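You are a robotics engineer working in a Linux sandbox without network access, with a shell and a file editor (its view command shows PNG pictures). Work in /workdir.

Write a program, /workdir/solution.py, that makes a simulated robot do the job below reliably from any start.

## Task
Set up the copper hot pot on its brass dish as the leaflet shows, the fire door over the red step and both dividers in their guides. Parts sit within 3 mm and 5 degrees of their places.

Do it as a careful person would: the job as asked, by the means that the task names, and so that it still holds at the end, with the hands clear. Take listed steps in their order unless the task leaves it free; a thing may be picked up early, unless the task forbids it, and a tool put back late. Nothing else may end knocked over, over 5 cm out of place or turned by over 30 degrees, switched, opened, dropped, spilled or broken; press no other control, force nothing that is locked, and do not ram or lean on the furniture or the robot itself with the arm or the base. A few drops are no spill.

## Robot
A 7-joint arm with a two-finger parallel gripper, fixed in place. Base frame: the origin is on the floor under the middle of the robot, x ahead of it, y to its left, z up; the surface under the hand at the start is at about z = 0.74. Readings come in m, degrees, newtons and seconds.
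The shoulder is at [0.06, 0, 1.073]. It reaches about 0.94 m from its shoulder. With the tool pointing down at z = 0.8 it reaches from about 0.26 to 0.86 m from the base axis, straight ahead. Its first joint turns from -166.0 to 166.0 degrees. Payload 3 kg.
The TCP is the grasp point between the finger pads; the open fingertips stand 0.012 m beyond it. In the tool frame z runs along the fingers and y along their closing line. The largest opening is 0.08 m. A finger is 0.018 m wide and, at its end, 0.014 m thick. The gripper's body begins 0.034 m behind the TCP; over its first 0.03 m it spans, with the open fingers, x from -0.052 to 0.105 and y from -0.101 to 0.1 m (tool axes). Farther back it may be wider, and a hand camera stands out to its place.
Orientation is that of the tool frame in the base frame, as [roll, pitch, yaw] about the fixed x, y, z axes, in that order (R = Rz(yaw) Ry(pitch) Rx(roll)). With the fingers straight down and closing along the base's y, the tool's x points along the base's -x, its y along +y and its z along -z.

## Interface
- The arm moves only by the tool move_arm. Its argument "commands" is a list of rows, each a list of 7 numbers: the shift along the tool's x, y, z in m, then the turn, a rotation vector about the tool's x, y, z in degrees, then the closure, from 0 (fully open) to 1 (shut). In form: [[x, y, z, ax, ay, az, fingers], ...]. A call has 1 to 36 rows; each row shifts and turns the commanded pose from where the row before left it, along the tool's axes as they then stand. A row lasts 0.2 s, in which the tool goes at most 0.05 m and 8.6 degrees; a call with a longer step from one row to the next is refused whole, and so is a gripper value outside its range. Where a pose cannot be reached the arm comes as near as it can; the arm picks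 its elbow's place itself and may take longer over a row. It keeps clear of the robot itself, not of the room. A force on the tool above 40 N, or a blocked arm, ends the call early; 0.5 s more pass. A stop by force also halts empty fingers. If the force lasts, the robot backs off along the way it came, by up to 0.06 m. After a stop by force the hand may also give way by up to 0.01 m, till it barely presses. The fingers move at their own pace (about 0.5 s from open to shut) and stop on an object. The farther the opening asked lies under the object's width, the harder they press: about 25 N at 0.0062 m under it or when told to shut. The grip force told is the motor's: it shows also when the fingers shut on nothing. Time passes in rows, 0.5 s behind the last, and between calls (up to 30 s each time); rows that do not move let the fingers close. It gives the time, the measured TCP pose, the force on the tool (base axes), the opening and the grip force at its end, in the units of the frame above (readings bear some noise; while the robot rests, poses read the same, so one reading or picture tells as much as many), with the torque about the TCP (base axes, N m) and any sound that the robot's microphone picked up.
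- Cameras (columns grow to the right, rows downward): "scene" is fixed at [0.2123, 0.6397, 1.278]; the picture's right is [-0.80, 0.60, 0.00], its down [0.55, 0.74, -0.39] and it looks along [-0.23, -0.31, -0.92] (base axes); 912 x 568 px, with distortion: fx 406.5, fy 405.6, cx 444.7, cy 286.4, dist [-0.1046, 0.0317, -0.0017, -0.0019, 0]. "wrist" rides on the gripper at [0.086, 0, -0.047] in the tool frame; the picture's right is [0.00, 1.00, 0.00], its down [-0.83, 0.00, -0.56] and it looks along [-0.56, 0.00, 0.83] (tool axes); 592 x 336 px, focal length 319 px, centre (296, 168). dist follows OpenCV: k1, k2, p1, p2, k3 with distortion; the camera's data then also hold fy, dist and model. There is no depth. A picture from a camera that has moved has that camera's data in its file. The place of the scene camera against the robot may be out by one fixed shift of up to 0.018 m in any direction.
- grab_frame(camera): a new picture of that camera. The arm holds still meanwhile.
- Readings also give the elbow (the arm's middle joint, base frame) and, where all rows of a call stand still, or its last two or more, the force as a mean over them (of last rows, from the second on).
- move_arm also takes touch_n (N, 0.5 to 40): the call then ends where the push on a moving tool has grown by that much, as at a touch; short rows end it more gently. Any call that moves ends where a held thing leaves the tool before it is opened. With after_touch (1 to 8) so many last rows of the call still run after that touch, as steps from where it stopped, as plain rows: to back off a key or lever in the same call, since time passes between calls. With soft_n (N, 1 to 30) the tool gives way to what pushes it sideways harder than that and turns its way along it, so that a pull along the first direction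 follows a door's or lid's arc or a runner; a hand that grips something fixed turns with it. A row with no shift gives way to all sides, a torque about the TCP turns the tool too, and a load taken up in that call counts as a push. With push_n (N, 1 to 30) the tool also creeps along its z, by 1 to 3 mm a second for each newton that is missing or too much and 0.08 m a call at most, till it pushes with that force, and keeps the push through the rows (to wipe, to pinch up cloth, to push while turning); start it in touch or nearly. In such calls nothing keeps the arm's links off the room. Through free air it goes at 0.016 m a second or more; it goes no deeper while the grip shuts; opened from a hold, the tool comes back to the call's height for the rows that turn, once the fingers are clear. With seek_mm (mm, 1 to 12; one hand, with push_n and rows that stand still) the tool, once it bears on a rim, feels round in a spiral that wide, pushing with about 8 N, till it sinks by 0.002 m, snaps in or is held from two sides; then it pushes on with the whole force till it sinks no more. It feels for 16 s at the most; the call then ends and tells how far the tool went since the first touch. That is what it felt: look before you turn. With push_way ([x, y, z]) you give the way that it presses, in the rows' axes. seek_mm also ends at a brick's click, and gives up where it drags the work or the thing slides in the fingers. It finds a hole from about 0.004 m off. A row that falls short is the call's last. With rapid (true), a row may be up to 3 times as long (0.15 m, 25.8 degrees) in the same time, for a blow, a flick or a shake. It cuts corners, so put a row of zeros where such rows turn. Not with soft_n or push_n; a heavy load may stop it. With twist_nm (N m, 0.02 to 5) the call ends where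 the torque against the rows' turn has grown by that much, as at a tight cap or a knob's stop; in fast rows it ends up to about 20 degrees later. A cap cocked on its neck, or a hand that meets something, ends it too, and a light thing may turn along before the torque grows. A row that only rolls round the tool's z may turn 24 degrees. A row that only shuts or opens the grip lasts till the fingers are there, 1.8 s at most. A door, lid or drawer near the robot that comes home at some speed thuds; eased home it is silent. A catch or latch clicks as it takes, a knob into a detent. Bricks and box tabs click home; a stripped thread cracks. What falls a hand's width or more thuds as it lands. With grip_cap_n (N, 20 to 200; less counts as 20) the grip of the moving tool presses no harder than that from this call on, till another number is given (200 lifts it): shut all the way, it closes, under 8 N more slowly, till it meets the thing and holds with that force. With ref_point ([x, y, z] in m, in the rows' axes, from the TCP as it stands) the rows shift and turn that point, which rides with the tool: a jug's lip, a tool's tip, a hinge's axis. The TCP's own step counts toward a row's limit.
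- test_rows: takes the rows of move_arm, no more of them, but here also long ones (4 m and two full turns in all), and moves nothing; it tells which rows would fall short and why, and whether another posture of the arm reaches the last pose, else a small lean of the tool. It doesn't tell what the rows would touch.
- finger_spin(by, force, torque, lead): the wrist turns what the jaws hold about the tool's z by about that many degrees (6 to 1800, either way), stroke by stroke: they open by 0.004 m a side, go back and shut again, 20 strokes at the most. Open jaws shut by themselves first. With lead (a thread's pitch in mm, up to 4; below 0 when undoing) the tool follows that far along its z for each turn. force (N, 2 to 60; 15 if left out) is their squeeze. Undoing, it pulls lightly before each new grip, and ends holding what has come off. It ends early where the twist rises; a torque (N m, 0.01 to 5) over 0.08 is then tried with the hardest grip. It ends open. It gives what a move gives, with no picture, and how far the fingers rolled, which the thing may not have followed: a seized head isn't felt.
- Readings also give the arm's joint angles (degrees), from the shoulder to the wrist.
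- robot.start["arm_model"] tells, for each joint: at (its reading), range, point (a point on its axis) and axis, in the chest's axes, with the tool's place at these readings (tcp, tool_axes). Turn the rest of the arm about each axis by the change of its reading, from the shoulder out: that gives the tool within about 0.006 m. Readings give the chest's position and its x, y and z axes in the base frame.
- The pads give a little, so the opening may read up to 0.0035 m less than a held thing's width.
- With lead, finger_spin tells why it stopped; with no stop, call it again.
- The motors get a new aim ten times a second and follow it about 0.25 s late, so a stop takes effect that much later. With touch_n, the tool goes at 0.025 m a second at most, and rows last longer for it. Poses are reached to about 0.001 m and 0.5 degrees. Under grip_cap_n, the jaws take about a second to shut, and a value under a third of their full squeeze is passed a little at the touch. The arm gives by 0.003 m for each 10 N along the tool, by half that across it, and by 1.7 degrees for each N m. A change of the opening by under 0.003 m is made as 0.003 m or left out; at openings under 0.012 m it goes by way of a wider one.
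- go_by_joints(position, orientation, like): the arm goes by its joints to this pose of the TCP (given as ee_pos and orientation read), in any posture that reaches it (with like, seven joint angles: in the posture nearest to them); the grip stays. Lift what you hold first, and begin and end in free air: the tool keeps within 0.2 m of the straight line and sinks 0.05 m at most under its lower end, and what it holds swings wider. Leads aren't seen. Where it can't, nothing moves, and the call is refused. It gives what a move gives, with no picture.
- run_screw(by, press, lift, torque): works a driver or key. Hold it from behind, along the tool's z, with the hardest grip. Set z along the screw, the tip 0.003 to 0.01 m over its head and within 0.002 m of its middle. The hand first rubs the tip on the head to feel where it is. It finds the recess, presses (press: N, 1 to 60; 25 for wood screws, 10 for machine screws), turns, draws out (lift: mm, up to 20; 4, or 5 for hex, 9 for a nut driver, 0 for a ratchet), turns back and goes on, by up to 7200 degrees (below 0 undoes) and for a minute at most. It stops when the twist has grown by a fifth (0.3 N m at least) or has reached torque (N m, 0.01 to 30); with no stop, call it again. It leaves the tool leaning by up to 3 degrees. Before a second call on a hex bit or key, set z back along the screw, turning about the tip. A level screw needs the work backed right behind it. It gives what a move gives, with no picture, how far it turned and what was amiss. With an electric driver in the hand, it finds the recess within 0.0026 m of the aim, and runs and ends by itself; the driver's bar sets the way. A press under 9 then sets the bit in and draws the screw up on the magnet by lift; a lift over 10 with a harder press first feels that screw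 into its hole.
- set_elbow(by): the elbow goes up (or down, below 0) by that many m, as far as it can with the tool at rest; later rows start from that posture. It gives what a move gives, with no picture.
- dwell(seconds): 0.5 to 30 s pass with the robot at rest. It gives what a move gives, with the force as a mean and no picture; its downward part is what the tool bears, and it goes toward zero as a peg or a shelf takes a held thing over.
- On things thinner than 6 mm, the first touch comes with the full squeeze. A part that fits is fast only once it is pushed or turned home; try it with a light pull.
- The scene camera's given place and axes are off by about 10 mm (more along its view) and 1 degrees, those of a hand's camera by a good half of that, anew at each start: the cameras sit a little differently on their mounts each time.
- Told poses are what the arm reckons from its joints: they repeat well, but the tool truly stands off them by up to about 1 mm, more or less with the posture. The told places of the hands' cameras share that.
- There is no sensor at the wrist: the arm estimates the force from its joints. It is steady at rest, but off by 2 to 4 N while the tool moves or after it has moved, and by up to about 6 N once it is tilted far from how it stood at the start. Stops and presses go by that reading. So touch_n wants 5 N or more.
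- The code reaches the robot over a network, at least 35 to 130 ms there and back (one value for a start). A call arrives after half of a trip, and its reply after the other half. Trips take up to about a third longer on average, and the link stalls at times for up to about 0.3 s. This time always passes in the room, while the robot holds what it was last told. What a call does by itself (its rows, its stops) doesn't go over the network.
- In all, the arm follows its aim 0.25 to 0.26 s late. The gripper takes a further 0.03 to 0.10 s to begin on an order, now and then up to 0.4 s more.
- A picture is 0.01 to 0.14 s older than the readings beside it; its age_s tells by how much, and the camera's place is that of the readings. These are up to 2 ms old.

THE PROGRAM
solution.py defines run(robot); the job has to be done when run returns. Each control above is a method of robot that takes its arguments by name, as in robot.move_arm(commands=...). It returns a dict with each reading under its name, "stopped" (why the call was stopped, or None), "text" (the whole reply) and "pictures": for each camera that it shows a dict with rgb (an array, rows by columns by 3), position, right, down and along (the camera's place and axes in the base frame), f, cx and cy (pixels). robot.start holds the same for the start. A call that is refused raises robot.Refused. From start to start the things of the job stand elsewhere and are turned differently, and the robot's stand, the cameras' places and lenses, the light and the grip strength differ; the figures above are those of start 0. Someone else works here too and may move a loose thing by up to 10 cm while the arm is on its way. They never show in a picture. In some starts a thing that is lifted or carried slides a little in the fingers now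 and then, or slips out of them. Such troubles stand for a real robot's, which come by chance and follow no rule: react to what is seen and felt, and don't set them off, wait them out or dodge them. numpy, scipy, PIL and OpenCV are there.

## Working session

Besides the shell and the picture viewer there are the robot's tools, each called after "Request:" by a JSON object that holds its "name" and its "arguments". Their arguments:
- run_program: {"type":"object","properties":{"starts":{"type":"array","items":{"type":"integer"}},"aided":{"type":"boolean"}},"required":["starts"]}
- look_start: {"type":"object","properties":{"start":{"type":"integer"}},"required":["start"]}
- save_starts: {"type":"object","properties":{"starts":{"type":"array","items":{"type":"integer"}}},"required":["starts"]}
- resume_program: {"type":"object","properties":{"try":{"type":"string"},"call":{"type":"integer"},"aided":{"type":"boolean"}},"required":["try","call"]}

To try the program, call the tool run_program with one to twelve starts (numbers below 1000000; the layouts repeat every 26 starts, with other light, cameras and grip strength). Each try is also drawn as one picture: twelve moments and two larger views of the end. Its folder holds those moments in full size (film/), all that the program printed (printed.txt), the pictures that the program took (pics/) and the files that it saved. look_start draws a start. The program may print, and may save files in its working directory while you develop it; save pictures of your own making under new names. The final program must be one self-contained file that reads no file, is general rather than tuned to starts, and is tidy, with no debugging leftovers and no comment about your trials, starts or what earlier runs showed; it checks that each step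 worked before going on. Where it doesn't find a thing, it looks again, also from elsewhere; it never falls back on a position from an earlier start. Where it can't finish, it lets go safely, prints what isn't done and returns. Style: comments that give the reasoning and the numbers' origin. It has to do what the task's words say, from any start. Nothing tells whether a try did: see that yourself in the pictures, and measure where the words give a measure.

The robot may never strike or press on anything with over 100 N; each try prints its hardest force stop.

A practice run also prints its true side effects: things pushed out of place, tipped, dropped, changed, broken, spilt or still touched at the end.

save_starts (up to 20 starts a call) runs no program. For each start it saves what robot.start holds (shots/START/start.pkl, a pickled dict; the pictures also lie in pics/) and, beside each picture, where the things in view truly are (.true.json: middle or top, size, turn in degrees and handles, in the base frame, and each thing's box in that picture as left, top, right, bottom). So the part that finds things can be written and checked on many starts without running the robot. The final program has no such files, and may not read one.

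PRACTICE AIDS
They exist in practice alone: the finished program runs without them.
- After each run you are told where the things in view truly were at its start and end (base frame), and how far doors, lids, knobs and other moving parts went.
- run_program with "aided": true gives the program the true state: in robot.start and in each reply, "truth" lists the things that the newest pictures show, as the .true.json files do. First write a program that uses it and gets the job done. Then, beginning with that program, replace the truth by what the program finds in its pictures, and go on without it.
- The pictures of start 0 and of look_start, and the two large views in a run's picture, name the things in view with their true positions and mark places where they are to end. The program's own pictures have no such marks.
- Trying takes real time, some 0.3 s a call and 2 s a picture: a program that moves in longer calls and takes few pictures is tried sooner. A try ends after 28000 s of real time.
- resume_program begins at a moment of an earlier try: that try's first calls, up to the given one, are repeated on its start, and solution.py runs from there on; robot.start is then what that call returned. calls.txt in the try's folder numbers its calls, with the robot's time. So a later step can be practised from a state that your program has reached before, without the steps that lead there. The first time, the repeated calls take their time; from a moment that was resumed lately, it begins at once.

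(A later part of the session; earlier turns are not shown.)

```bash
cd /workdir && ls -la src dev && wc -l src/* && cat dev/build.sh && cat src/0_doc.py src/a_*.py src/b_shapes.py
```

```text
dev:
total 144
drwxr-xr-x 5 agent agent 4096 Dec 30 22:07 .
drwxr-xr-x 9 agent agent 4096 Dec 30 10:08 ..
-rw-r--r-- 1 agent agent 2144 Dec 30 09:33 base.py
-rwxr-xr-x 1 agent agent  261 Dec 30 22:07 build.sh
drwxr-xr-x 2 agent agent 4096 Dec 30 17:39 cache
-rw-r--r-- 1 agent agent 1830 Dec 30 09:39 cal0.py
-rw-r--r-- 1 agent agent 1619 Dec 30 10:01 col.py
-rw-r--r-- 1 agent agent  495 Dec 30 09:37 crop.py
-rw-r--r-- 1 agent agent 1133 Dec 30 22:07 drops.py
-rw-r--r-- 1 agent agent 1628 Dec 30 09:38 geo.py
-rw-r--r-- 1 agent agent  542 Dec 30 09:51 lg.py
-rw-r--r-- 1 agent agent  718 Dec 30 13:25 m.py
-rw-r--r-- 1 agent agent  599 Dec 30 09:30 mont.py
-rw-r--r-- 1 agent agent 1733 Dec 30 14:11 o1.py
-rw-r--r-- 1 agent agent 1024 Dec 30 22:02 o1b.py
-rw-r--r-- 1 agent agent 1437 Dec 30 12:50 o2.py
-rw-r--r-- 1 agent agent  827 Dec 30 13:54 o3.py
-rw-r--r-- 1 agent agent 2302 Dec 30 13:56 o4.py
-rw-r--r-- 1 agent agent 1669 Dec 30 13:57 o5.py
-rw-r--r-- 1 agent agent 1654 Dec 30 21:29 o6.py
-rw-r--r-- 1 agent agent 1204 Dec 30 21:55 o7.py
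-rw-r--r-- 1 agent agent  489 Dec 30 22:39 o8.py
-rw-r--r-- 1 agent agent 2424 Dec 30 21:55 off.py
-rw-r--r-- 1 agent agent 2064 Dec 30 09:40 rect.py
-rw-r--r-- 1 agent agent 1317 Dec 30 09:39 rz.py
-rw-r--r-- 1 agent agent 1405 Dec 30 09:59 side.py
drwxr-xr-x 2 agent agent 4096 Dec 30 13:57 src_v1
drwxr-xr-x 2 agent agent 4096 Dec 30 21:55 src_v2
-rw-r--r-- 1 agent agent 1687 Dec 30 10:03 t1.py
-rw-r--r-- 1 agent agent 5251 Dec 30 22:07 tail.py
-rw-r--r-- 1 agent agent 4254 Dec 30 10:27 tail_full.py
-rw-r--r-- 1 agent agent 5025 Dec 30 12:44 tail_survey.py
-rw-r--r-- 1 agent agent 1037 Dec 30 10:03 vt.py

src:
total 124
drwxr-xr-x 2 agent agent  4096 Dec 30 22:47 .
drwxr-xr-x 9 agent agent  4096 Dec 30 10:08 ..
-rw-r--r-- 1 agent agent   539 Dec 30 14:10 0_doc.py
-rw-r--r-- 1 agent agent  2341 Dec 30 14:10 a_geometry.py
-rw-r--r-- 1 agent agent 11408 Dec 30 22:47 b_shapes.py
-rw-r--r-- 1 agent agent 17880 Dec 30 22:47 c_vision.py
-rw-r--r-- 1 agent agent  9154 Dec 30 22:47 d_arm.py
-rw-r--r-- 1 agent agent 37829 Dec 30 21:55 e_job.py
-rw-r--r-- 1 agent agent  7910 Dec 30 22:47 e_leaflet.py
-rw-r--r-- 1 agent agent 14630 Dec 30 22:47 f_table.py
     9 src/0_doc.py
    95 src/a_geometry.py
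   241 src/b_shapes.py
   340 src/c_vision.py
   212 src/d_arm.py
   728 src/e_job.py
   152 src/e_leaflet.py
   262 src/f_table.py
  2039 total
#!/bin/bash
cd /workdir; cat src/[0a-z]_*.py > solution.py
if [ "$1" = drops ]; then sed '/^#DROPS/r dev/drops.py' dev/tail.py >> solution.py
elif [ "$1" != final ]; then cat dev/tail.py >> solution.py; fi
python3 -m py_compile solution.py && wc -l solution.py
"""Set up the copper hot pot on its brass dish, in the order of the leaflet.

Each part is known by its shape. The hand camera, calibrated on the dish, finds it by laying
that shape's edges over pictures from two sides. The hand then takes it with a grip that has
room at both ends of the way, lowers it by touch into its seat and lets go. Two more pictures
tell whether it sits right; if it does not, or has been moved or dropped, it is found and taken
again. Lengths are in m and angles in degrees, unless a comment says otherwise.
"""

import collections
import contextlib
import functools
import itertools

import cv2
import numpy as np
from scipy.spatial.transform import Rotation

MM = 0.001
UP = np.array([0.0, 0.0, 1.0])


# ---------------------------------------------------------------- geometry

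def turn(axis, degrees):
    """The rotation matrix for a turn about a unit axis."""
    return Rotation.from_rotvec(np.asarray(axis, float) * np.radians(degrees)).as_matrix()


def unit(v):
    return v / (np.linalg.norm(v, axis=-1, keepdims=True) + 1e-12)


def level(degrees):
    """The level unit vector that points toward this heading."""
    return np.array([np.cos(np.radians(degrees)), np.sin(np.radians(degrees)), 0.0])


def heading_of(v):
    return float(np.degrees(np.arctan2(v[1], v[0])))


def wrap(degrees, period=360.0):
    return (degrees + period / 2) % period - period / 2


def angle_between(a, b):
    return float(np.degrees(np.arccos(np.clip(np.dot(unit(a), unit(b)), -1, 1))))


def swing(a, b):
    """The shortest rotation that takes direction a to direction b."""
    axis = np.cross(a, b)
    if np.linalg.norm(axis) < 1e-9:
        axis = np.cross(a, [0.6, 0.8, 0.0])
    return turn(unit(axis), angle_between(a, b))


def lattice(*ranges):
    """All points with their x, y, z taken from the three lists."""
    return np.array(list(itertools.product(*ranges)), float)


class Pose:
    """A frame: its origin p and its axes, the columns of R."""

    def __init__(self, p=(0, 0, 0), R=np.eye(3)):
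        self.p, self.R = np.array(p, float), np.array(R, float)

    def __call__(self, points):
        return np.asarray(points) @ self.R.T + self.p

    def __mul__(self, other):
        return Pose(self(other.p), self.R @ other.R)

    def local(self, points):
        return (points - self.p) @ self.R

    def inverse(self):
        return Pose(-self.p @ self.R, self.R.T)

    def shifted(self, by):
        return Pose(self.p + by, self.R)

    def turned(self, R, pivot):
        return Pose(pivot + R @ (self.p - pivot), R @ self.R)

    @property
    def axis(self):
        return self.R[:, 2]

    @property
    def tilt(self):
        return angle_between(self.axis, UP)

    @property
    def yaw(self):
        return heading_of(swing(self.axis, UP) @ self.R[:, 0])


def upright(p, yaw):
    return Pose(p, turn(UP, yaw))


# ---------------------------------------------------------------- the parts
# Each part has its origin in the middle of its foot and z up. The figures are
# mm, measured on the parts. An edge is an array of rows [point, direction].

SPACING = 3.0   # mm between the sample points of an edge


def line(*corners):
    """The edge that runs straight from corner to corner."""
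    rows = []
    for a, b in zip(np.array(corners[:-1], float), np.array(corners[1:], float)):
        n = max(1, round(np.linalg.norm(b - a) / SPACING))
        rows += [[(a + (b - a) * (i + 0.5) / n) * MM, unit(b - a)] for i in range(n)]
    return np.array(rows)


def polar(r, degrees, z):
    return r * level(degrees) + z * UP


def arc(r, z, start=0.0, end=360.0):
    """An edge round the axis. Big circles need no more than 90 points."""
    n = max(2, round(min(np.radians(r) / SPACING, 0.25) * (end - start)))
    angles = start + (np.arange(n) + 0.5) * (end - start) / n
    return np.array([[polar(r, a, z) * MM, level(a + 90)] for a in angles])


def both_sides(edge):
    """An edge together with its twin half a turn round the axis."""
    return np.concatenate([edge, edge * [-1, -1, 1]])


def rings(*circles):
    return np.concatenate([arc(r, z) for r, z in circles])


class Shape:
    """What a part looks like and the room that it takes.

    edges: where the picture changes sharply. skin: for each colour, places that show it.
    keys, key_skin: those of them that tell how the part is turned.
    period: the turn after which it looks the same, 0 for a round part.
    fittings: blocks that stand out from it, as (size, middle of the foot).
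    feigned: the share of its edges that other things of its colour can feign.
    flips: the turns about its x axis after which it looks much the same.
    """

    def __init__(self, name, hull, edges=None, skin=None, keys=None, key_skin=None, period=0,
                 fittings=(), feigned=0.36, flips=()):
        self.name, self.hull, self.period, self.feigned = name, hull, period, feigned
        self.edges, self.skin, self.flips = edges, skin or {}, flips
        self.fittings = [(Box(name, size), Pose(np.array(at) * MM)) for size, at in fittings]
        self.keys, self.key_skin = keys, key_skin or {}
        self.radius = np.hypot(hull[:, 0], hull[:, 1]).max()
        self.height = hull[:, 2].max()
        self.middle = UP * self.height / 2
        self.span = np.hypot(self.radius, self.height / 2)   # of a ball that holds it
        # It falls back on its foot from any tilt at which its middle is still over that foot.
        self.rights = np.degrees(np.arctan2(hull[hull[:, 2] < MM, 0].max(), self.height / 2))

    def distance(self, points):
        """How far points (own frame) are from the part; below 0 inside it."""
        raise NotImplementedError

    def posed(self, middle, R):
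        """The pose that has its middle at this point."""
        return Pose(middle - R @ self.middle, R)

    def flipped(self, pose, degrees=180):
        return self.posed(pose(self.middle), pose.R @ turn([1, 0, 0], degrees))

    def limbs(self, eye):
        """The edges where a curved wall turns out of the sight of this eye."""
        return np.empty((0, 2, 3))

    def hides(self, points, eye):
        """Which of the points (own frame) the part hides from the eye."""
        toward = unit(eye - points)
        nearest = ((self.middle - points) * toward).sum(axis=1)
        along = np.maximum(nearest - self.span, 1.5 * MM)[:, None] + np.arange(0, 2 * min(self.span, 0.11), 1.5 * MM)
        return self.distance(points[:, None] + toward[:, None] * along[..., None]).min(axis=1) < -0.6 * MM


class Turned(Shape):
    """A part that is its section, a counter-clockwise polygon of (r, z), spun round z."""

    CELL, BORDER = 0.25, 40.0   # mm: grain and margin of the table of distances

    def __init__(self, name, section, **looks):
        self.section = np.array(section, float)
        outline = [np.linspace(a, b, int(np.linalg.norm(b - a) / 20) + 1, endpoint=False)
                   for a, b in zip(self.section, np.roll(self.section, -1, axis=0))]
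        hull = [arc(r, z)[::3, 0] for r, z in np.concatenate(outline) if r > 0]
        super().__init__(name, np.concatenate(hull), **looks)
        cells = (self.section + [0, self.BORDER]) / self.CELL
        size = (cells.max(axis=0) + self.BORDER / self.CELL).astype(int)
        solid = np.zeros(size[::-1], np.uint8)
        cv2.fillPoly(solid, [np.round(cells).astype(np.int32)], 1)
        outside, inside = (cv2.distanceTransform(m, cv2.DIST_L2, 5) for m in (1 - solid, solid))
        self.table = (outside - np.maximum(inside - 1, 0)) * self.CELL * MM

    def distance(self, points):
        cell = self.CELL * MM
        i = np.hypot(points[..., 0], points[..., 1]) / cell + 0.5
        j = (points[..., 2] + self.BORDER * MM) / cell + 0.5
        rows, columns = self.table.shape
        return self.table[np.clip(j.astype(int), 0, rows - 1),
                          np.minimum(i.astype(int), columns - 1)]

    def limbs(self, eye):
        out, height, toward = np.hypot(eye[0], eye[1]) / MM, eye[2] / MM, heading_of(eye)
        found = [super().limbs(eye)]
        for (r0, z0), (r1, z1) in zip(self.section, self.section[1:]):
            if z1 - z0 > 3.5:   # an outer wall that is long enough to be seen
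                cosine = (r0 + (r1 - r0) / (z1 - z0) * (height - z0)) / max(out, 1e-6)
                if abs(cosine) < 1:
                    for a in toward + np.degrees(np.arccos(cosine)) * np.array([-1, 1]):
                        found.append(line(polar(r0, a, z0), polar(r1, a, z1)))
        return np.concatenate(found)


class Box(Shape):
    """A part that is a plain block of this size."""

    def __init__(self, name, size, **looks):
        self.half = np.array(size) * MM / 2
        hull = lattice(*[np.linspace(-h, h, min(int(h / 0.004), 5) + 2) for h in self.half])
        super().__init__(name, hull + UP * self.half[2], **looks)

    def distance(self, points):
        beyond = np.abs(points - self.middle) - self.half
        return np.linalg.norm(np.maximum(beyond, 0), axis=-1) + np.minimum(beyond.max(axis=-1), 0)


# The board's front edge, toward -y, is the robot's side. Two racks on it hold the dividers.
BOARD = Box(
    'bamboo board', (740, 340, 12),
    edges=line((-370, -170, 12), (370, -170, 12), (370, 170, 12), (-370, 170, 12), (-370, -170, 12))[::3],
    fittings=[((13, 37, 13), (x, -115, 12)) for x in (230, 310)])
RACKS = [place for _, place in BOARD.fittings]
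DISH_ON_BOARD = Pose([0, 0.045, BOARD.height])   # a first guess, till the board itself is found

DISH = Turned(
    'brass dish',
    [(0, 0), (73, 0), (85, 12), (85, 14), (82, 14), (72, 4), (50, 4), (50, 10), (49, 12),
     (47, 12), (47, 4), (28, 4), (28, 8), (26, 8), (25, 4), (0, 4)],
    edges=rings((85, 14), (82, 14), (72, 4), (47, 12), (26, 8)),
    skin={'brass': rings((78, 10), (37, 4), (12, 4))},
    keys=np.concatenate([
        line((-13, -50, 17), (13, -50, 17)), line((-13, -66, 17), (13, -66, 17)),
        line((-17, -50, 13), (-17, -66, 13)), line((17, -50, 13), (17, -66, 13))]),
    key_skin={'red': np.concatenate([line((-15, y, 16), (15, y, 16)) for y in (-53, -58, -63)])},
    period=360, fittings=[((34, 16, 13), (0, -58, 4))])

HOLDER = Turned(
    'fuel holder',
    [(0, 0), (24, 0), (24, 21), (23, 22), (21, 22), (20.5, 20), (20.5, 3), (0, 3)],
    edges=rings((24, 1), (23.8, 21.2), (21, 22), (20.5, 3.4)),
    skin={'steel': rings((22, 22), (14, 3), (14, 0))},
    flips=[180])

BLOCK = Turned(
    'fuel block',
    [(0, 0), (17, 0), (18.5, 1.5), (18.5, 26.5), (17, 28), (0, 28)],
    edges=rings((18.5, 1.6), (18.5, 26.4)),
    skin={'pink': rings((13, 0), (18.5, 7), (18.5, 21), (13, 28))})

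BURNER = Turned(
    'burner ring',
    [(25, 0), (28, 0), (28, 23), (25, 26), (11.5, 26), (11.5, 22), (22, 22), (22, 8), (25, 8)],
    edges=rings((28, 0), (28, 23), (25, 26), (11.5, 26), (25, 0)),
    skin={'black': rings((28, 6), (28, 18), (21, 26), (18, 22))},
    flips=[180])

# The fire door, 46 degrees wide and 41 high, faces -y. The pot's keys go into two
# notches on the x axis, 16 degrees wide and 8 deep. A brass band runs round over the door.
DOOR = [(-113, 0), (-113, 30), (-110, 36), (-102, 40.5), (-90, 41), (-78, 40.5), (-70, 36),
        (-67, 30), (-67, 0)]
STAND = Turned(
    'fire stand',
    [(51.7, 0), (55.3, 0), (55.3, 62), (51.7, 62)],
    edges=rings((51.7, 62), (55.3, 62), (55.5, 47.7), (56, 44), (55.3, 0), (51.7, 0)),
    skin={'copper': rings((55.3, 55), (51.7, 50), (55.3, 14), (51.7, 14))},
    keys=np.concatenate(
        [line(*[polar(r, a, z) for a, z in DOOR]) for r in (51.7, 55.3)]
        + [both_sides(line(*[polar(r, a, z) for a, z in ((-8, 62), (-8, 54), (8, 54), (8, 62))]))
           for r in (51.7, 55.3)]
        + [both_sides(line(polar(51.7, a, 62), polar(55.3, a, 62))) for a in (-8, 8)]),
    key_skin={'not copper': np.concatenate(
        [arc(r, z, -108, -72) for r in (51.7, 55.3) for z in (8, 20, 32)])},
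    period=360, flips=[180])

# The handles lie on the x axis, the guides for the dividers on the y axis.
POT = Turned(
    'copper pot',
    [(47, 0), (50, 0), (50, 8), (72, 8), (83, 20), (88, 61), (97, 61), (97, 64), (86, 64),
     (81, 22), (71, 12), (28, 12), (25, 50), (21, 80), (20.5, 102), (18.3, 102), (18.3, 80),
     (25, 8), (47, 8)],
    edges=rings((97, 64), (86, 64), (20.5, 102), (18.3, 102)),
    skin={'steel': rings((91, 64), (50, 12)), 'copper': rings((21, 90), (24, 60))},
    keys=both_sides(np.concatenate(
        [line((x, -11, 52), (x, 11, 52)) for x in (110, 115)]
        + [line((x, y0, 50), (x, y1, 50)) for x in (-4, 4) for y0, y1 in ((27, 35), (73, 83))])),
    key_skin={'brass': both_sides(line((98, -18, 52), (107, -18, 52), (112.5, -12, 52),
                                       (112.5, 12, 52), (107, 18, 52), (98, 18, 52)))},
    period=180,
    fittings=[((10, 10, 38), (0, y, 12)) for y in (-78, -31, 31, 78)]
    + [((28, 44, 8), (x, 0, 48)) for x in (-102, 102)])

# The corners at its foot are cut off.
PLATE = [(-17, 0), (17, 0), (25, 8), (25, 42.5), (23.5, 44), (-23.5, 44), (-25, 42.5), (-25, 8), (-17, 0)]
DIVIDER = Box(
    'broth divider', (3, 50, 44),
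    edges=np.concatenate([line(*[(x, y, z) for y, z in PLATE]) for x in (-1.5, 1.5)]),
    skin={'steel': line((0, -24, 44), (0, 24, 44))},
    period=180, feigned=0.46, flips=[90, 180, 270])

LID = Turned(
    'ring lid',
    [(81, 0), (84, 0), (84, 6), (92, 6), (92, 7.5), (26, 27), (26, 36), (22, 36), (22, 24),
     (81, 6)],
    edges=rings((92, 7.5), (62.5, 16.5), (57, 18), (26, 36), (22, 36)),
    skin={'copper': rings((78, 11.7), (42, 22.3))})

FLUE = Turned(
    'flue pipe',
    [(13, 0), (15, 0), (16.5, 2), (16.5, 10), (21.3, 10), (21.3, 14), (19.7, 17), (18.3, 59),
     (20, 60), (20, 63), (16, 63), (16, 20), (13, 10)],
    edges=rings((20, 63), (16, 63), (21.3, 10), (15.5, 0.5), (13, 0)),
    skin={'copper': rings((18.6, 52), (19, 38), (19.5, 24))},
    feigned=0.42, flips=[180])

CAP = Turned(
    'damper cap',
    [(0, 0), (13, 0), (14.5, 2), (14.5, 7), (21, 7), (21, 8.5), (6, 14), (8, 16), (8, 26),
     (5.5, 29), (0, 29)],
    edges=rings((21, 8), (13.5, 0.5), (7.5, 15), (7.7, 26.5), (5.5, 29)),
    skin={'brass': rings((17, 10), (12, 11.9), (18, 7), (9, 0)), 'dark': rings((8, 21), (3, 29))},
    feigned=0.45)
```

```bash
cd /workdir && cat src/c_vision.py
```

```text
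# ---------------------------------------------------------------- pictures

# The hand camera in the tool frame, from the robot's data sheet.
CAMERA = Pose([0.086, 0, -0.047], np.column_stack(
    [[0, 1, 0], unit(np.array([-0.827, 0, -0.563])), unit(np.array([-0.563, 0, 0.827]))]))
DIRECTIONS = 8   # into so many the directions of edges are sorted
CHANCE = 0.3     # what an edge scores, out of 1, where the picture tells nothing


def step(x, low, high):
    """Runs from 0 at low to 1 at high."""
    return np.clip((x - low) / (high - low), 0, 1)


def slopes(image):
    return [cv2.Sobel(image, cv2.CV_32F, *d, scale=0.125) for d in ((1, 0), (0, 1))]


class Optics:
    """What all pictures of the hand camera share: its slip on the mount, and the light."""

    def __init__(self):
        self.slip = Pose()
        self.wood = None   # the board's redness, yellowness and brightness in this light


class View:
    """One picture of the hand camera."""

    def __init__(self, picture, opening, optics):
        axes = np.column_stack([picture[k] for k in ('right', 'down', 'along')])
        self.told = Pose(picture['position'], Rotation.from_matrix(axes).as_matrix())
        self.tool = self.told * CAMERA.inverse()
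        self.optics, self.opening = optics, opening
        self.f, self.centre = picture['f'], np.array([picture['cx'], picture['cy']]) - 0.5
        self.rgb = np.asarray(picture['rgb'], np.float32)
        self.open = self.beside_fingers()
        self.maps = {}
        self.load = []       # (shape, pose) of what the hand holds
        self.blockers = []   # the same of all that may stand in the way

    @property
    def camera(self):
        return self.told * self.optics.slip

    def lab(self):
        """The picture in Lab, scaled as if the board's green were 120 of 255 in any light,
        but not so far that the grain rises over 1 unit a pixel."""
        lab = cv2.GaussianBlur(cv2.cvtColor(self.rgb / 255, cv2.COLOR_RGB2Lab), (0, 0), 0.6)
        grain = np.sqrt(np.median(sum((g * g).sum(axis=2) for g in slopes(lab))))
        return lab * np.float32(min(120 / np.exp(self.optics.wood[2]), 1 / max(grain, 0.1)))

    def project(self, points):
        q = self.camera.local(points)
        return q[..., :2] / np.maximum(q[..., 2:], 0.01) * self.f + self.centre

    def beside_fingers(self):
        """The pixels that the fingers leave free, less a margin."""
        free = np.ones(self.rgb.shape[:2], np.uint8)
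        gap = self.opening / 2
        finger = np.concatenate([lattice([-0.01, 0.01], [gap - 0.001, gap + 0.016], [0.0135]),
                                 lattice([-0.012, 0.012], [gap - 0.001, gap + 0.027], [-0.02])])
        for side in (-1, 1):
            outline = self.project(self.tool(finger * [1, side, 1])).astype(np.int32)
            cv2.fillConvexPoly(free, cv2.convexHull(outline), 0)
        return cv2.erode(free, np.ones((7, 7)), borderValue=0) > 0

    def cells(self, pixels):
        """Row and column of pixels; those outside the picture land on its closed border."""
        rows, columns = self.open.shape
        return (np.clip(pixels[..., 1] + 0.5, 0, rows - 1).astype(int),
                np.clip(pixels[..., 0] + 0.5, 0, columns - 1).astype(int))

    def tints(self):
        """Redness, yellowness and brightness as logarithms, so that light only shifts them."""
        r, g, b = np.log(cv2.blur(self.rgb, (3, 3)) + 4).transpose(2, 0, 1)
        return r - g, g - b, g

    def wood_tint(self):
        """The commonest tint among those that bamboo has under ordinary light, and how common."""
        red, yellow, bright = self.tints()
        counts, reds, yellows = np.histogram2d(red.ravel(), yellow.ravel(), (26, 40),
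                                               ((0.05, 0.31), (0.19, 0.59)))
        counts = cv2.GaussianBlur(counts, (0, 0), 2)
        i, j = np.unravel_index(counts.argmax(), counts.shape)
        tint = reds[i] + 0.005, yellows[j] + 0.005
        alike = np.argsort(np.hypot(red - tint[0], (yellow - tint[1]) / 2).ravel())[:5000]
        return counts.max(), (*tint, np.median(bright.ravel()[alike]))

    def colour(self, name):
        """How well each pixel shows a colour, from -1 to 1. Tints count from the board's."""
        if name not in self.maps:
            red, yellow, bright = self.tints()
            red, yellow = red - self.optics.wood[0], yellow - self.optics.wood[1]
            wood = (np.abs(red) < 0.05) & (np.abs(yellow) < 0.1)
            # The arm's shadow darkens close pictures, so the board's brightness is taken anew.
            bright = bright - (np.median(bright[wood]) if wood.mean() > 0.03 else self.optics.wood[2])
            grey = step(red, 0.0, -0.08) * step(yellow, -0.08, -0.2)
            copper = step(red, 0.08, 0.2) * step(yellow, -0.2, -0.08)
            for key, fit in {
                    'pink': step(red, -0.06, 0.04) * step(red, 0.65, 0.5) * step(yellow, -0.2, -0.35),
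                    'red': step(red, 0.3, 0.5) * step(yellow, -0.05, -0.2),
                    'brass': step(red, 0.3, 0.18) * step(yellow - red, 0.08, 0.2) * step(red, -0.2, -0.1),
                    'black': step(bright, -0.3, -0.55) * np.maximum(grey, step(bright, -1.0, -1.4)),
                    'dark': step(bright, -0.1, -0.45),
                    'steel': grey * step(bright, -0.7, -0.3),
                    'copper': copper, 'not copper': 1 - copper}.items():
                self.maps[key] = np.where(self.open, 2 * fit - 1, 0).astype(np.float32)
        return self.maps[name]

    def edge_map(self, slack):
        """For each direction, how surely an edge runs within slack pixels, less the chance."""
        if slack not in self.maps:
            gx, gy = slopes(self.lab)
            xx, xy, yy = (gx * gx).sum(2), (gx * gy).sum(2), (gy * gy).sum(2)
            layers = []
            for a in np.arange(DIRECTIONS) * np.pi / DIRECTIONS:
                c, s = np.float32(np.cos(a)), np.float32(np.sin(a))
                across = c * c * xx + 2 * c * s * xy + s * s * yy
                # The grain is under 1 Lab unit a pixel, faint true edges are about 3.
                sure = np.maximum(3 * across - 2 * (xx + yy), 0) / (xx + yy + 5)
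                sure = cv2.dilate(sure, cv2.getStructuringElement(cv2.MORPH_ELLIPSE, (slack | 1,) * 2))
                layers.append(np.where(self.open, cv2.GaussianBlur(sure, (0, 0), 0.3 + slack / 3) - CHANCE, 0))
            self.maps[slack] = np.array(layers, np.float32)
        return self.maps[slack]

    def in_sight(self, shape, pose, edge):
        """The rows of an edge that neither the part itself nor a blocker hides."""
        eye = self.camera.p
        edge = edge[~shape.hides(edge[:, 0], pose.local(eye))]
        middle = pose(shape.middle)
        for other, place in self.blockers:
            aside = np.cross(place(other.middle) - eye, unit(middle - eye))
            if len(edge) and np.linalg.norm(aside) < other.span + shape.span:
                edge = edge[~other.hides(place.local(pose(edge[:, 0])), place.local(eye))]
        return edge

    def trace(self, shape, pose, keyed):
        """The part's edges in sight: their points, their pixels and their normals there."""
        edge = [shape.edges, shape.limbs(pose.local(self.camera.p))]
        if keyed and shape.keys is not None:
            edge.append(shape.keys)
        edge = self.in_sight(shape, pose, np.concatenate(edge))
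        pixels = self.project(pose(edge[:, 0]))
        along = unit(self.project(pose(edge[:, 0] + MM * edge[:, 1])) - pixels)
        return edge[:, 0], pixels, along[:, ::-1] * [1, -1]

    def patches(self, shape, pose, keyed):
        """For each colour, the points (base frame) of the part in sight that should show it."""
        for name, edge in [*shape.skin.items(), *(shape.key_skin.items() if keyed else ())]:
            yield name, pose(self.in_sight(shape, pose, edge)[:, 0])

    def scores(self, shape, pose, shifts, slack, keyed=False):
        """How well the picture shows the part at the pose, for each of many shifts."""
        camera = self.camera
        shifts = (shifts @ camera.R).astype(np.float32)

        def cells(points):
            q = camera.local(points).astype(np.float32)[:, None] + shifts
            return self.cells(q[..., :2] * (self.f / np.maximum(q[..., 2:], 0.01)) + self.centre.astype(np.float32))

        points, _, normals = self.trace(shape, pose, keyed)
        layer = np.round(np.arctan2(normals[:, 1], normals[:, 0]) / np.pi * DIRECTIONS).astype(int)
        size = self.f / max(camera.local(pose(shape.middle))[2], 0.05)
        every = 2 if len(shifts) > 1 else 1
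        total = self.edge_map(int(np.clip(round(slack * size), 1, 9)))[
            (layer[::every, None] % DIRECTIONS, *cells(pose(points[::every])))].sum(axis=0)
        for name, patch in self.patches(shape, pose, keyed):
            total += 0.4 * self.colour(name)[cells(patch[::every])].sum(axis=0)
        return total * every

    def scan(self, shape, R, middles):
        """Rough scores for the part, turned by R, with its middle at each of many far-flung points."""
        seen = self.open[self.cells(self.project(middles))]
        centre = middles[seen if seen.any() else ~seen].mean(axis=0)
        self.blockers = []
        return self.scores(shape, shape.posed(centre, R), middles - centre, 0.006)

    def nearest_edges(self, pixels, normals, reach):
        """How far along its normal each pixel is from an edge, and how clear that edge is."""
        offsets = np.arange(-reach - 1, reach + 1.01, 0.5)
        where = (pixels[:, None] + normals[:, None] * offsets[:, None]).astype(np.float32)
        run = cv2.remap(self.lab, where[..., 0], where[..., 1], cv2.INTER_CUBIC,
                        borderMode=cv2.BORDER_REPLICATE)
        slope = np.linalg.norm(run[:, 2:] - run[:, :-2], axis=2)
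        before, here, after = slope[:, :-2], slope[:, 1:-1], slope[:, 2:]
        clear = np.where((here >= before) & (here > after), here ** 2 / (here ** 2 + 6), 0)
        offsets = offsets[2:-2] + 0.25 * (before - after) / np.minimum(before - 2 * here + after, -1e-6)
        best = (clear * np.exp(-np.minimum((offsets / reach) ** 2, 9))).argmax(axis=1)
        rows = np.arange(len(pixels))
        clear = clear[rows, best] * self.open[self.cells(pixels)]
        return np.where(clear > 0, offsets[rows, best], 0), clear


# ---------------------------------------------------------------- fitting parts to pictures

FREE = (0.02, 0.02, 0.02, 20, 20, 20)   # how far a pose may be off: x, y, z in m, turns in degrees
NEAR = (0.003, 0.003, 0.003, 3, 3, 3)
LEVEL = (0.02, 0.02, 0.02, 1, 1, 1)
FLAT = (0.02, 0.02, 1e-5, 1e-3, 1e-3, 20)


def refine(shape, pose, views, doubt=FREE, axes=np.eye(3), keyed=True, reaches=(4, 3, 2, 1.5, 1.5),
           firsts=None):
    """Slide the part's edges onto those of the pictures, by Gauss-Newton steps.

    doubt holds the pose near its start, along the given axes. With firsts, the poses that
    fit each view by itself, the camera's slip on its mount is solved for as well.
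    """
    unknowns = 12 if firsts else 6
    spread = np.array([*doubt, 0.01, 0.01, 0.01, 1, 1, 1])[:unknowns]
    spread = spread * np.tile([1, 1, 1, *np.radians([1, 1, 1])], 2)[:unknowns]
    moved = np.zeros(unknowns)
    for i, reach in enumerate(reaches):
        normal, right = np.diag(spread ** -2), -moved / spread ** 2
        pivot = pose(shape.middle)
        for k, view in enumerate(views):
            if not firsts or i > 0:
                points, pixels, normals = view.trace(shape, pose, keyed)
            else:
                points, pixels, normals = view.trace(shape, firsts[k], keyed)
            if len(points) == 0:
                continue
            offsets, clear = view.nearest_edges(pixels, normals, reach)
            # Edges far off their fellows are another thing's: Cauchy weights. Neighbouring
            # points share their errors, so each counts as good to 1.5 pixels only.
            weights = clear / (1 + (offsets / (reach / 3)) ** 2) / 1.5 ** 2
            camera, world = view.camera, pose(points)
            offsets = offsets + ((pixels - view.project(world)) * normals).sum(axis=1)
            q = camera.local(world)
            depth = np.maximum(q[:, 2:], 0.01)
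            pull = np.hstack([normals, -(normals * q[:, :2] / depth).sum(1, keepdims=True)]) * view.f / depth
            push = pull @ camera.R.T
            rows = np.hstack([push @ axes, np.cross(world - pivot, push) @ axes,
                              -pull, -np.cross(q, pull)])[:, :unknowns]
            normal += rows.T @ (rows * weights[:, None])
            right += rows.T @ (offsets * weights)
        change = np.linalg.solve(normal, right)
        moved += change
        pose = pose.turned(Rotation.from_rotvec(axes @ change[3:6]).as_matrix(), pivot)
        pose = pose.shifted(axes @ change[:3])
        if firsts:
            views[0].optics.slip *= Pose(change[6:9], Rotation.from_rotvec(change[9:]).as_matrix())
    return pose


class Match:
    """A pose and how well the pictures bear it out.

    score ranks the poses of one part. edges and colour, from 0 to 1, are the shares of the
    part's edges and skin that are found. count is the number of its edge points that are in
    the pictures, and seen their share. The fewer edges a match has, the better its colours
    must agree for it to be believable.
    """

    def __init__(self, shape, pose, views, keyed=True):
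        self.pose, hits, tints, total = pose, [np.empty(0)], [np.empty(0)], 1
        for view in views:
            _, pixels, normals = view.trace(shape, pose, keyed)
            if len(pixels):
                offsets, clear = view.nearest_edges(pixels, normals, 1.5)
                hits.append((clear * np.exp(-(offsets / 1.0) ** 2))[view.open[view.cells(pixels)]])
                total += len(pixels)
            for name, patch in view.patches(shape, pose, keyed):
                cells = view.cells(view.project(patch))
                tints.append(view.colour(name)[cells][view.open[cells]])
        hits, tints = np.concatenate(hits), np.concatenate(tints)
        self.score = (hits - CHANCE).sum() + 0.4 * tints.sum()
        self.edges = hits.sum() / max(len(hits), 1)
        self.colour = 0.5 + tints.sum() / max(2 * len(tints), 1)
        self.count, self.seen = len(hits), len(hits) / total
        self.believable = (self.edges > shape.feigned and self.colour > max(0.3, 1.4 - 2 * self.edges)
                           and self.seen > 0.15 and len(tints) >= 8)


def best_yaw(shape, pose, views, span=None):
    """Turn the part about its own axis to where its keys show best."""
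    span = span or shape.period / 2
    poses = [pose * upright((0, 0, 0), a) for a in np.arange(-span, span, 2.0)]
    return max(poses, key=lambda p: sum(v.scores(shape, p, np.zeros((1, 3)), 2 * MM, True)[0] for v in views))


def best_shift(shape, pose, views, shifts, slack):
    scores = sum(view.scores(shape, pose, shifts, slack) for view in views)
    return scores.max(), pose.shifted(shifts[scores.argmax()])


def search(shape, views, starts, shifts, slack, doubt=FREE, axes=np.eye(3), keep=4):
    """Try each start at each shift, refine the first and the best few, and give the best Match."""
    tried = [best_shift(shape, start, views, shifts, slack) for start in starts]
    tried[1:] = sorted(tried[1:], key=lambda t: -t[0])
    # A rim has two edges close together, and refining may catch the wrong one of them.
    # So a second search on a fine grid looks for a better hold nearby.
    fine = lattice(*[np.arange(-4, 5) * 0.8 * MM if d > MM else [0] for d in doubt[:3]]) @ axes.T
    poses = []
    for _, pose in tried[:keep]:
        poses.append(refine(shape, pose, views, doubt, axes, keyed=False))
        _, pose = best_shift(shape, pose, views, fine, 0.8 * MM)
        poses.append(refine(shape, pose, views, doubt, axes, keyed=False, reaches=(2, 2, 1.5, 1.5)))
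    return max((Match(shape, pose, views, keyed=False) for pose in poses), key=lambda m: m.score)


def peaks(points, values, apart, count):
    """The points with the highest values that lie at least so far apart."""
    values, found = values.copy(), []
    while len(found) < count and values.max() > -np.inf:
        found.append(points[values.argmax()])
        values[np.linalg.norm(points - found[-1], axis=1) < apart] = -np.inf
    return found


def spots(shape, views, places):
    """For each place, how much more of the part's colour is there than round about."""
    colour, size = next(iter(shape.skin)), max(shape.radius, shape.height / 2)
    inner, outer = ([r * size * level(a) for r in radii for a in range(0, 360, 30)]
                    for radii in ((0.35, 0.7), (1.9,)))
    total, count = np.zeros(len(places)), np.full(len(places), 0.5)
    for view in views:
        here, around = (view.colour(colour)[view.cells(view.project(places[:, None] + ring))].mean(axis=1)
                        for ring in (inner, outer))
        seen = view.open[view.cells(view.project(places))]
        total += (here - 0.7 * around) * seen
        count += seen
    return total / count


def cloud(span, pitch, rise=0.0):
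    """Shifts on a grid within a level circle, and up and down by rise."""
    across, up = (np.arange(-(s // pitch), s // pitch + 1) * pitch for s in (span, rise))
    shifts = lattice(across, across, up)
    return shifts[np.hypot(shifts[:, 0], shifts[:, 1]) <= span + 1e-9]


def leanings(tilts, apart):
    """The rotations that tilt by these angles toward all sides, about so many degrees apart."""
    sides = {tilt: max(round(360 * np.sin(np.radians(tilt)) / apart), 1) for tilt in tilts}
    return [turn(level(a), tilt) for tilt in tilts for a in np.arange(sides[tilt]) * 360 / sides[tilt]]
```

```bash
cd /workdir && cat src/d_arm.py
```

```text
# ---------------------------------------------------------------- the arm

SHOULDER = np.array([0.06, 0.0, 1.073])
STRETCH = 0.713        # upper arm and forearm reach 0.719 m; the rest keeps the elbow bent
FOLD = 0.27            # so near to the shoulder the wrist comes with the elbow 15 degrees off its stop
BEARINGS = (-100, 190)  # the last joint allows -119 to 209 degrees; the elbow takes a share
WIDE = 0.08            # the largest opening


class Trouble(Exception):
    """A step went wrong in a way that a fresh look and another try may mend."""


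class Slipped(Trouble):
    """The part is no longer between the fingers."""


def pointing_down(heading, lean=0):
    """The tool's axes with the camera facing the heading and the fingers straight down,
    or leaning from there about their closing line."""
    return np.column_stack([-level(heading), level(heading + 90), -UP]) @ turn([0, 1, 0], lean)


def finger_depth(lean):
    """How far under the TCP leaning fingers reach: their tips stand 12 mm beyond it, and
    their corners 9 mm beside it."""
    return np.abs(level(lean)) @ [0.012, 0.009, 0]


def azimuth(p):
    return heading_of(p - SHOULDER)


def split(tool):
    """A tool's turn as its lean off the vertical (a rotation vector) and its bearing.

    The bearing is the camera's heading less the arm's, which is what the last joint sets.
    """
    lean = swing(-UP, tool.axis)
    heading = heading_of(-lean.T @ tool.R[:, 0])
    middle = np.mean(BEARINGS)
    return Rotation.from_matrix(lean).as_rotvec(), middle + wrap(heading - azimuth(tool.p) - middle)


def posture(tool):
    """With the elbow up: the wrist's centre, the forearm's direction and the side it comes from.

    By arm_model the wrist is 0.207 m behind the TCP and 0.088 m off its axis, upper arm and
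    forearm span 0.327 and 0.393 m, and the forearm's axis is 12 degrees steeper than its span.
    """
    back = tool.p - 0.207 * tool.axis
    forearm = back - SHOULDER
    for _ in range(3):
        side = unit(tool.axis * (forearm @ tool.axis) - forearm)
        wrist = back + 0.088 * side
        out = np.linalg.norm(wrist - SHOULDER)
        dip = np.degrees(np.arccos(min((0.393 ** 2 + out ** 2 - 0.327 ** 2) / (2 * 0.393 * out), 1))) + 12
        forearm = turn(level(azimuth(wrist) + 90), dip) @ unit(wrist - SHOULDER)
    return wrist, forearm, side


def overreach(tool):
    return np.linalg.norm(posture(tool)[0] - SHOULDER) - STRETCH


def reachable(tool):
    """Whether the arm gets there with the elbow up and the wrist bent its usual way."""
    wrist, forearm, side = posture(tool)
    twist = -heading_of(side @ tool.R)
    return (FOLD < np.linalg.norm(wrist - SHOULDER) < STRETCH and angle_between(forearm, tool.axis) > 12
            and side @ level(azimuth(wrist)) < -0.2 and BEARINGS[0] <= split(tool)[1] <= BEARINGS[1]
            and abs(wrap(twist + np.mean(BEARINGS))) < 155)


def drawn_in(tool):
    """The same pose, moved toward the shoulder if the arm would be overstretched."""
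    excess = max(overreach(tool) - 0.003, 0)
    return tool.shifted(-excess * level(azimuth(tool.p)))


def awkwardness(tool):
    """What a pose costs: leaning, and a last joint far from the middle of its range."""
    lean, bearing = split(tool)
    return np.degrees(np.linalg.norm(lean)) / 8 + (abs(bearing - 20) / 90) ** 2


def viewpoint(target, bearing, distance, pitch):
    """The tool's pose for looking at a point, tipped toward the robot where that is far.

    With the fingers straight down the camera looks down at a pitch of 56 degrees.
    """
    R = pointing_down(azimuth(target) + bearing, pitch - 56)
    tool = Pose(target - R @ CAMERA([0, 0, distance]), R)
    for _ in range(20):
        if overreach(tool) > -0.01:
            tool = tool.turned(turn(level(azimuth(target) + 90), -2), target)
    return tool


def between(a, b, stride):
    """Poses on the way from a to b, turning the way round that the last joint allows."""
    (lean_a, bearing_a), (lean_b, bearing_b) = split(a), split(b)
    start, end = azimuth(a.p) + bearing_a, azimuth(b.p) + bearing_b
    degrees = abs(end - start) + np.degrees(np.linalg.norm(lean_b - lean_a))
    # A row may turn 8.6 degrees; slow rows turn less.
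    n = int(max(np.linalg.norm(b.p - a.p) / stride, degrees / min(7.5, 300 * stride))) + 1
    return [Pose(a.p + s * (b.p - a.p),
                 Rotation.from_rotvec(lean_a + s * (lean_b - lean_a)).as_matrix()
                 @ pointing_down(start + s * (end - start))) for s in np.arange(1, n + 1) / n]


@functools.lru_cache
def hand_points(opening):
    """Points on the outside of fingers, gripper and wrist in the tool frame."""
    gap = opening / 2 / MM
    finger = np.concatenate([lattice([-9, 0, 9], [gap, gap + thick / 2, gap + thick], [z]) for z, thick
                             in ((12, 14), (6, 14), (0, 15), (-8, 17), (-16, 20), (-25, 24))])
    across = np.linspace(-101, 101, 21)
    return MM * np.concatenate([
        finger, finger * [1, -1, 1],
        lattice([-18, 0, 18], across, [-34]), lattice([-24, 24], across, [-48, -70, -95]),
        lattice([-30, -41, -52], [-18, 0, 18], [-45, -78]),                  # the box on its back
        [[x, y, z] for x, z in ((40, -70), (55, -70), (70, -63), (85, -54), (101, -45), (115, -70))
         for y in (-20, 0, 20)],                                             # the hand camera
        [polar(r, a, z) for r, z in ((55, -110), (55, -150), (60, -200)) for a in range(0, 360, 30)]])


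def arm_points(tool, opening):
    """The same in the base frame, with a ball of 65 mm round the wrist's centre."""
    ball = 0.065 * np.array([-UP, *[level(a) for a in range(0, 360, 90)]])
    return np.concatenate([tool(hand_points(opening)), posture(tool)[0] + ball])


class Arm:
    """Moves the tool through poses of the base frame and watches over what it holds."""

    def __init__(self, robot):
        self.robot, self.reading = robot, robot.start
        self.opening = WIDE   # the one asked
        self.held = None      # the width of what is held

    @property
    def tool(self):
        return Pose(self.reading['ee_pos'],
                    Rotation.from_euler('xyz', self.reading['orientation'], degrees=True).as_matrix())

    @property
    def width(self):
        return self.reading['grip_width']

    def rows(self, goals, stride):
        rows, at = [], self.tool
        for goal in goals:
            for pose in between(at, goal, stride):
                change = at.inverse() * pose
                spin = Rotation.from_matrix(change.R).as_rotvec(degrees=True)
                rows.append([*change.p.tolist(), *spin.tolist(), 1 - self.opening / WIDE])
                at = pose
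        return rows

    def send(self, rows, **options):
        """Run rows and tell whether they were stopped."""
        for i in range(0, len(rows), 36):
            self.reading = self.robot.move_arm(commands=rows[i:i + 36], **options)
            # Empty fingers shut: the width falls by at least half.
            if self.held and self.width < self.held / 2:
                self.held = None
                raise Slipped('it slipped out of the fingers')
            if self.reading['stopped']:
                return True
        return False

    def move(self, *goals, stride=0.04):
        """Go through free air. A still row at the end lets the arm settle."""
        rows = self.rows(goals, stride)
        if self.send(rows + [[0.0] * 6 + rows[-1][6:]]):
            raise Trouble('a move was stopped: ' + self.reading['stopped'])
        if np.linalg.norm(self.tool.p - goals[-1].p) > 0.01:
            raise Trouble('the arm fell short of its goal')

    def feel(self, goal, stride, newtons, near):
        """Go slowly till something is touched, and tell how far short of the goal that is.

        The force reading wanders by 4 N, so a stop that is not near the goal is tried again:
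        a true obstacle stops the tool at the same place.
        """
        short = np.inf
        while True:
            touched = self.send(self.rows([goal], stride), touch_n=newtons)
            before, short = short, np.linalg.norm(self.tool.p - goal.p)
            if not touched or short < near or short > before - 1.5 * MM:
                return short

    def set_fingers(self, opening):
        self.opening, self.held = opening, None
        self.send([[0.0] * 6 + [1 - opening / WIDE]])

    def back_off(self):
        """Draw the fingers 0.04 m back."""
        self.move(drawn_in(self.tool.shifted(-0.04 * self.tool.axis)), stride=0.008)

    def untangle(self):
        """Bring the arm back to its usual posture if it has swung its elbow or wrist round."""
        joints = self.reading['joint angles']
        if abs(joints[2]) > 75 or abs(joints[4]) > 100:
            heading = azimuth(self.tool.p)
            self.send(self.rows([self.tool.shifted(UP * (1.0 - self.tool.p[2]))], 0.02))
            self.reading = self.robot.go_by_joints(
                position=(SHOULDER + 0.5 * level(heading)).tolist(), orientation=[180, 0, wrap(heading + 180)],
                like=[heading, -5, 0, 125, 0, 60, 0])
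```

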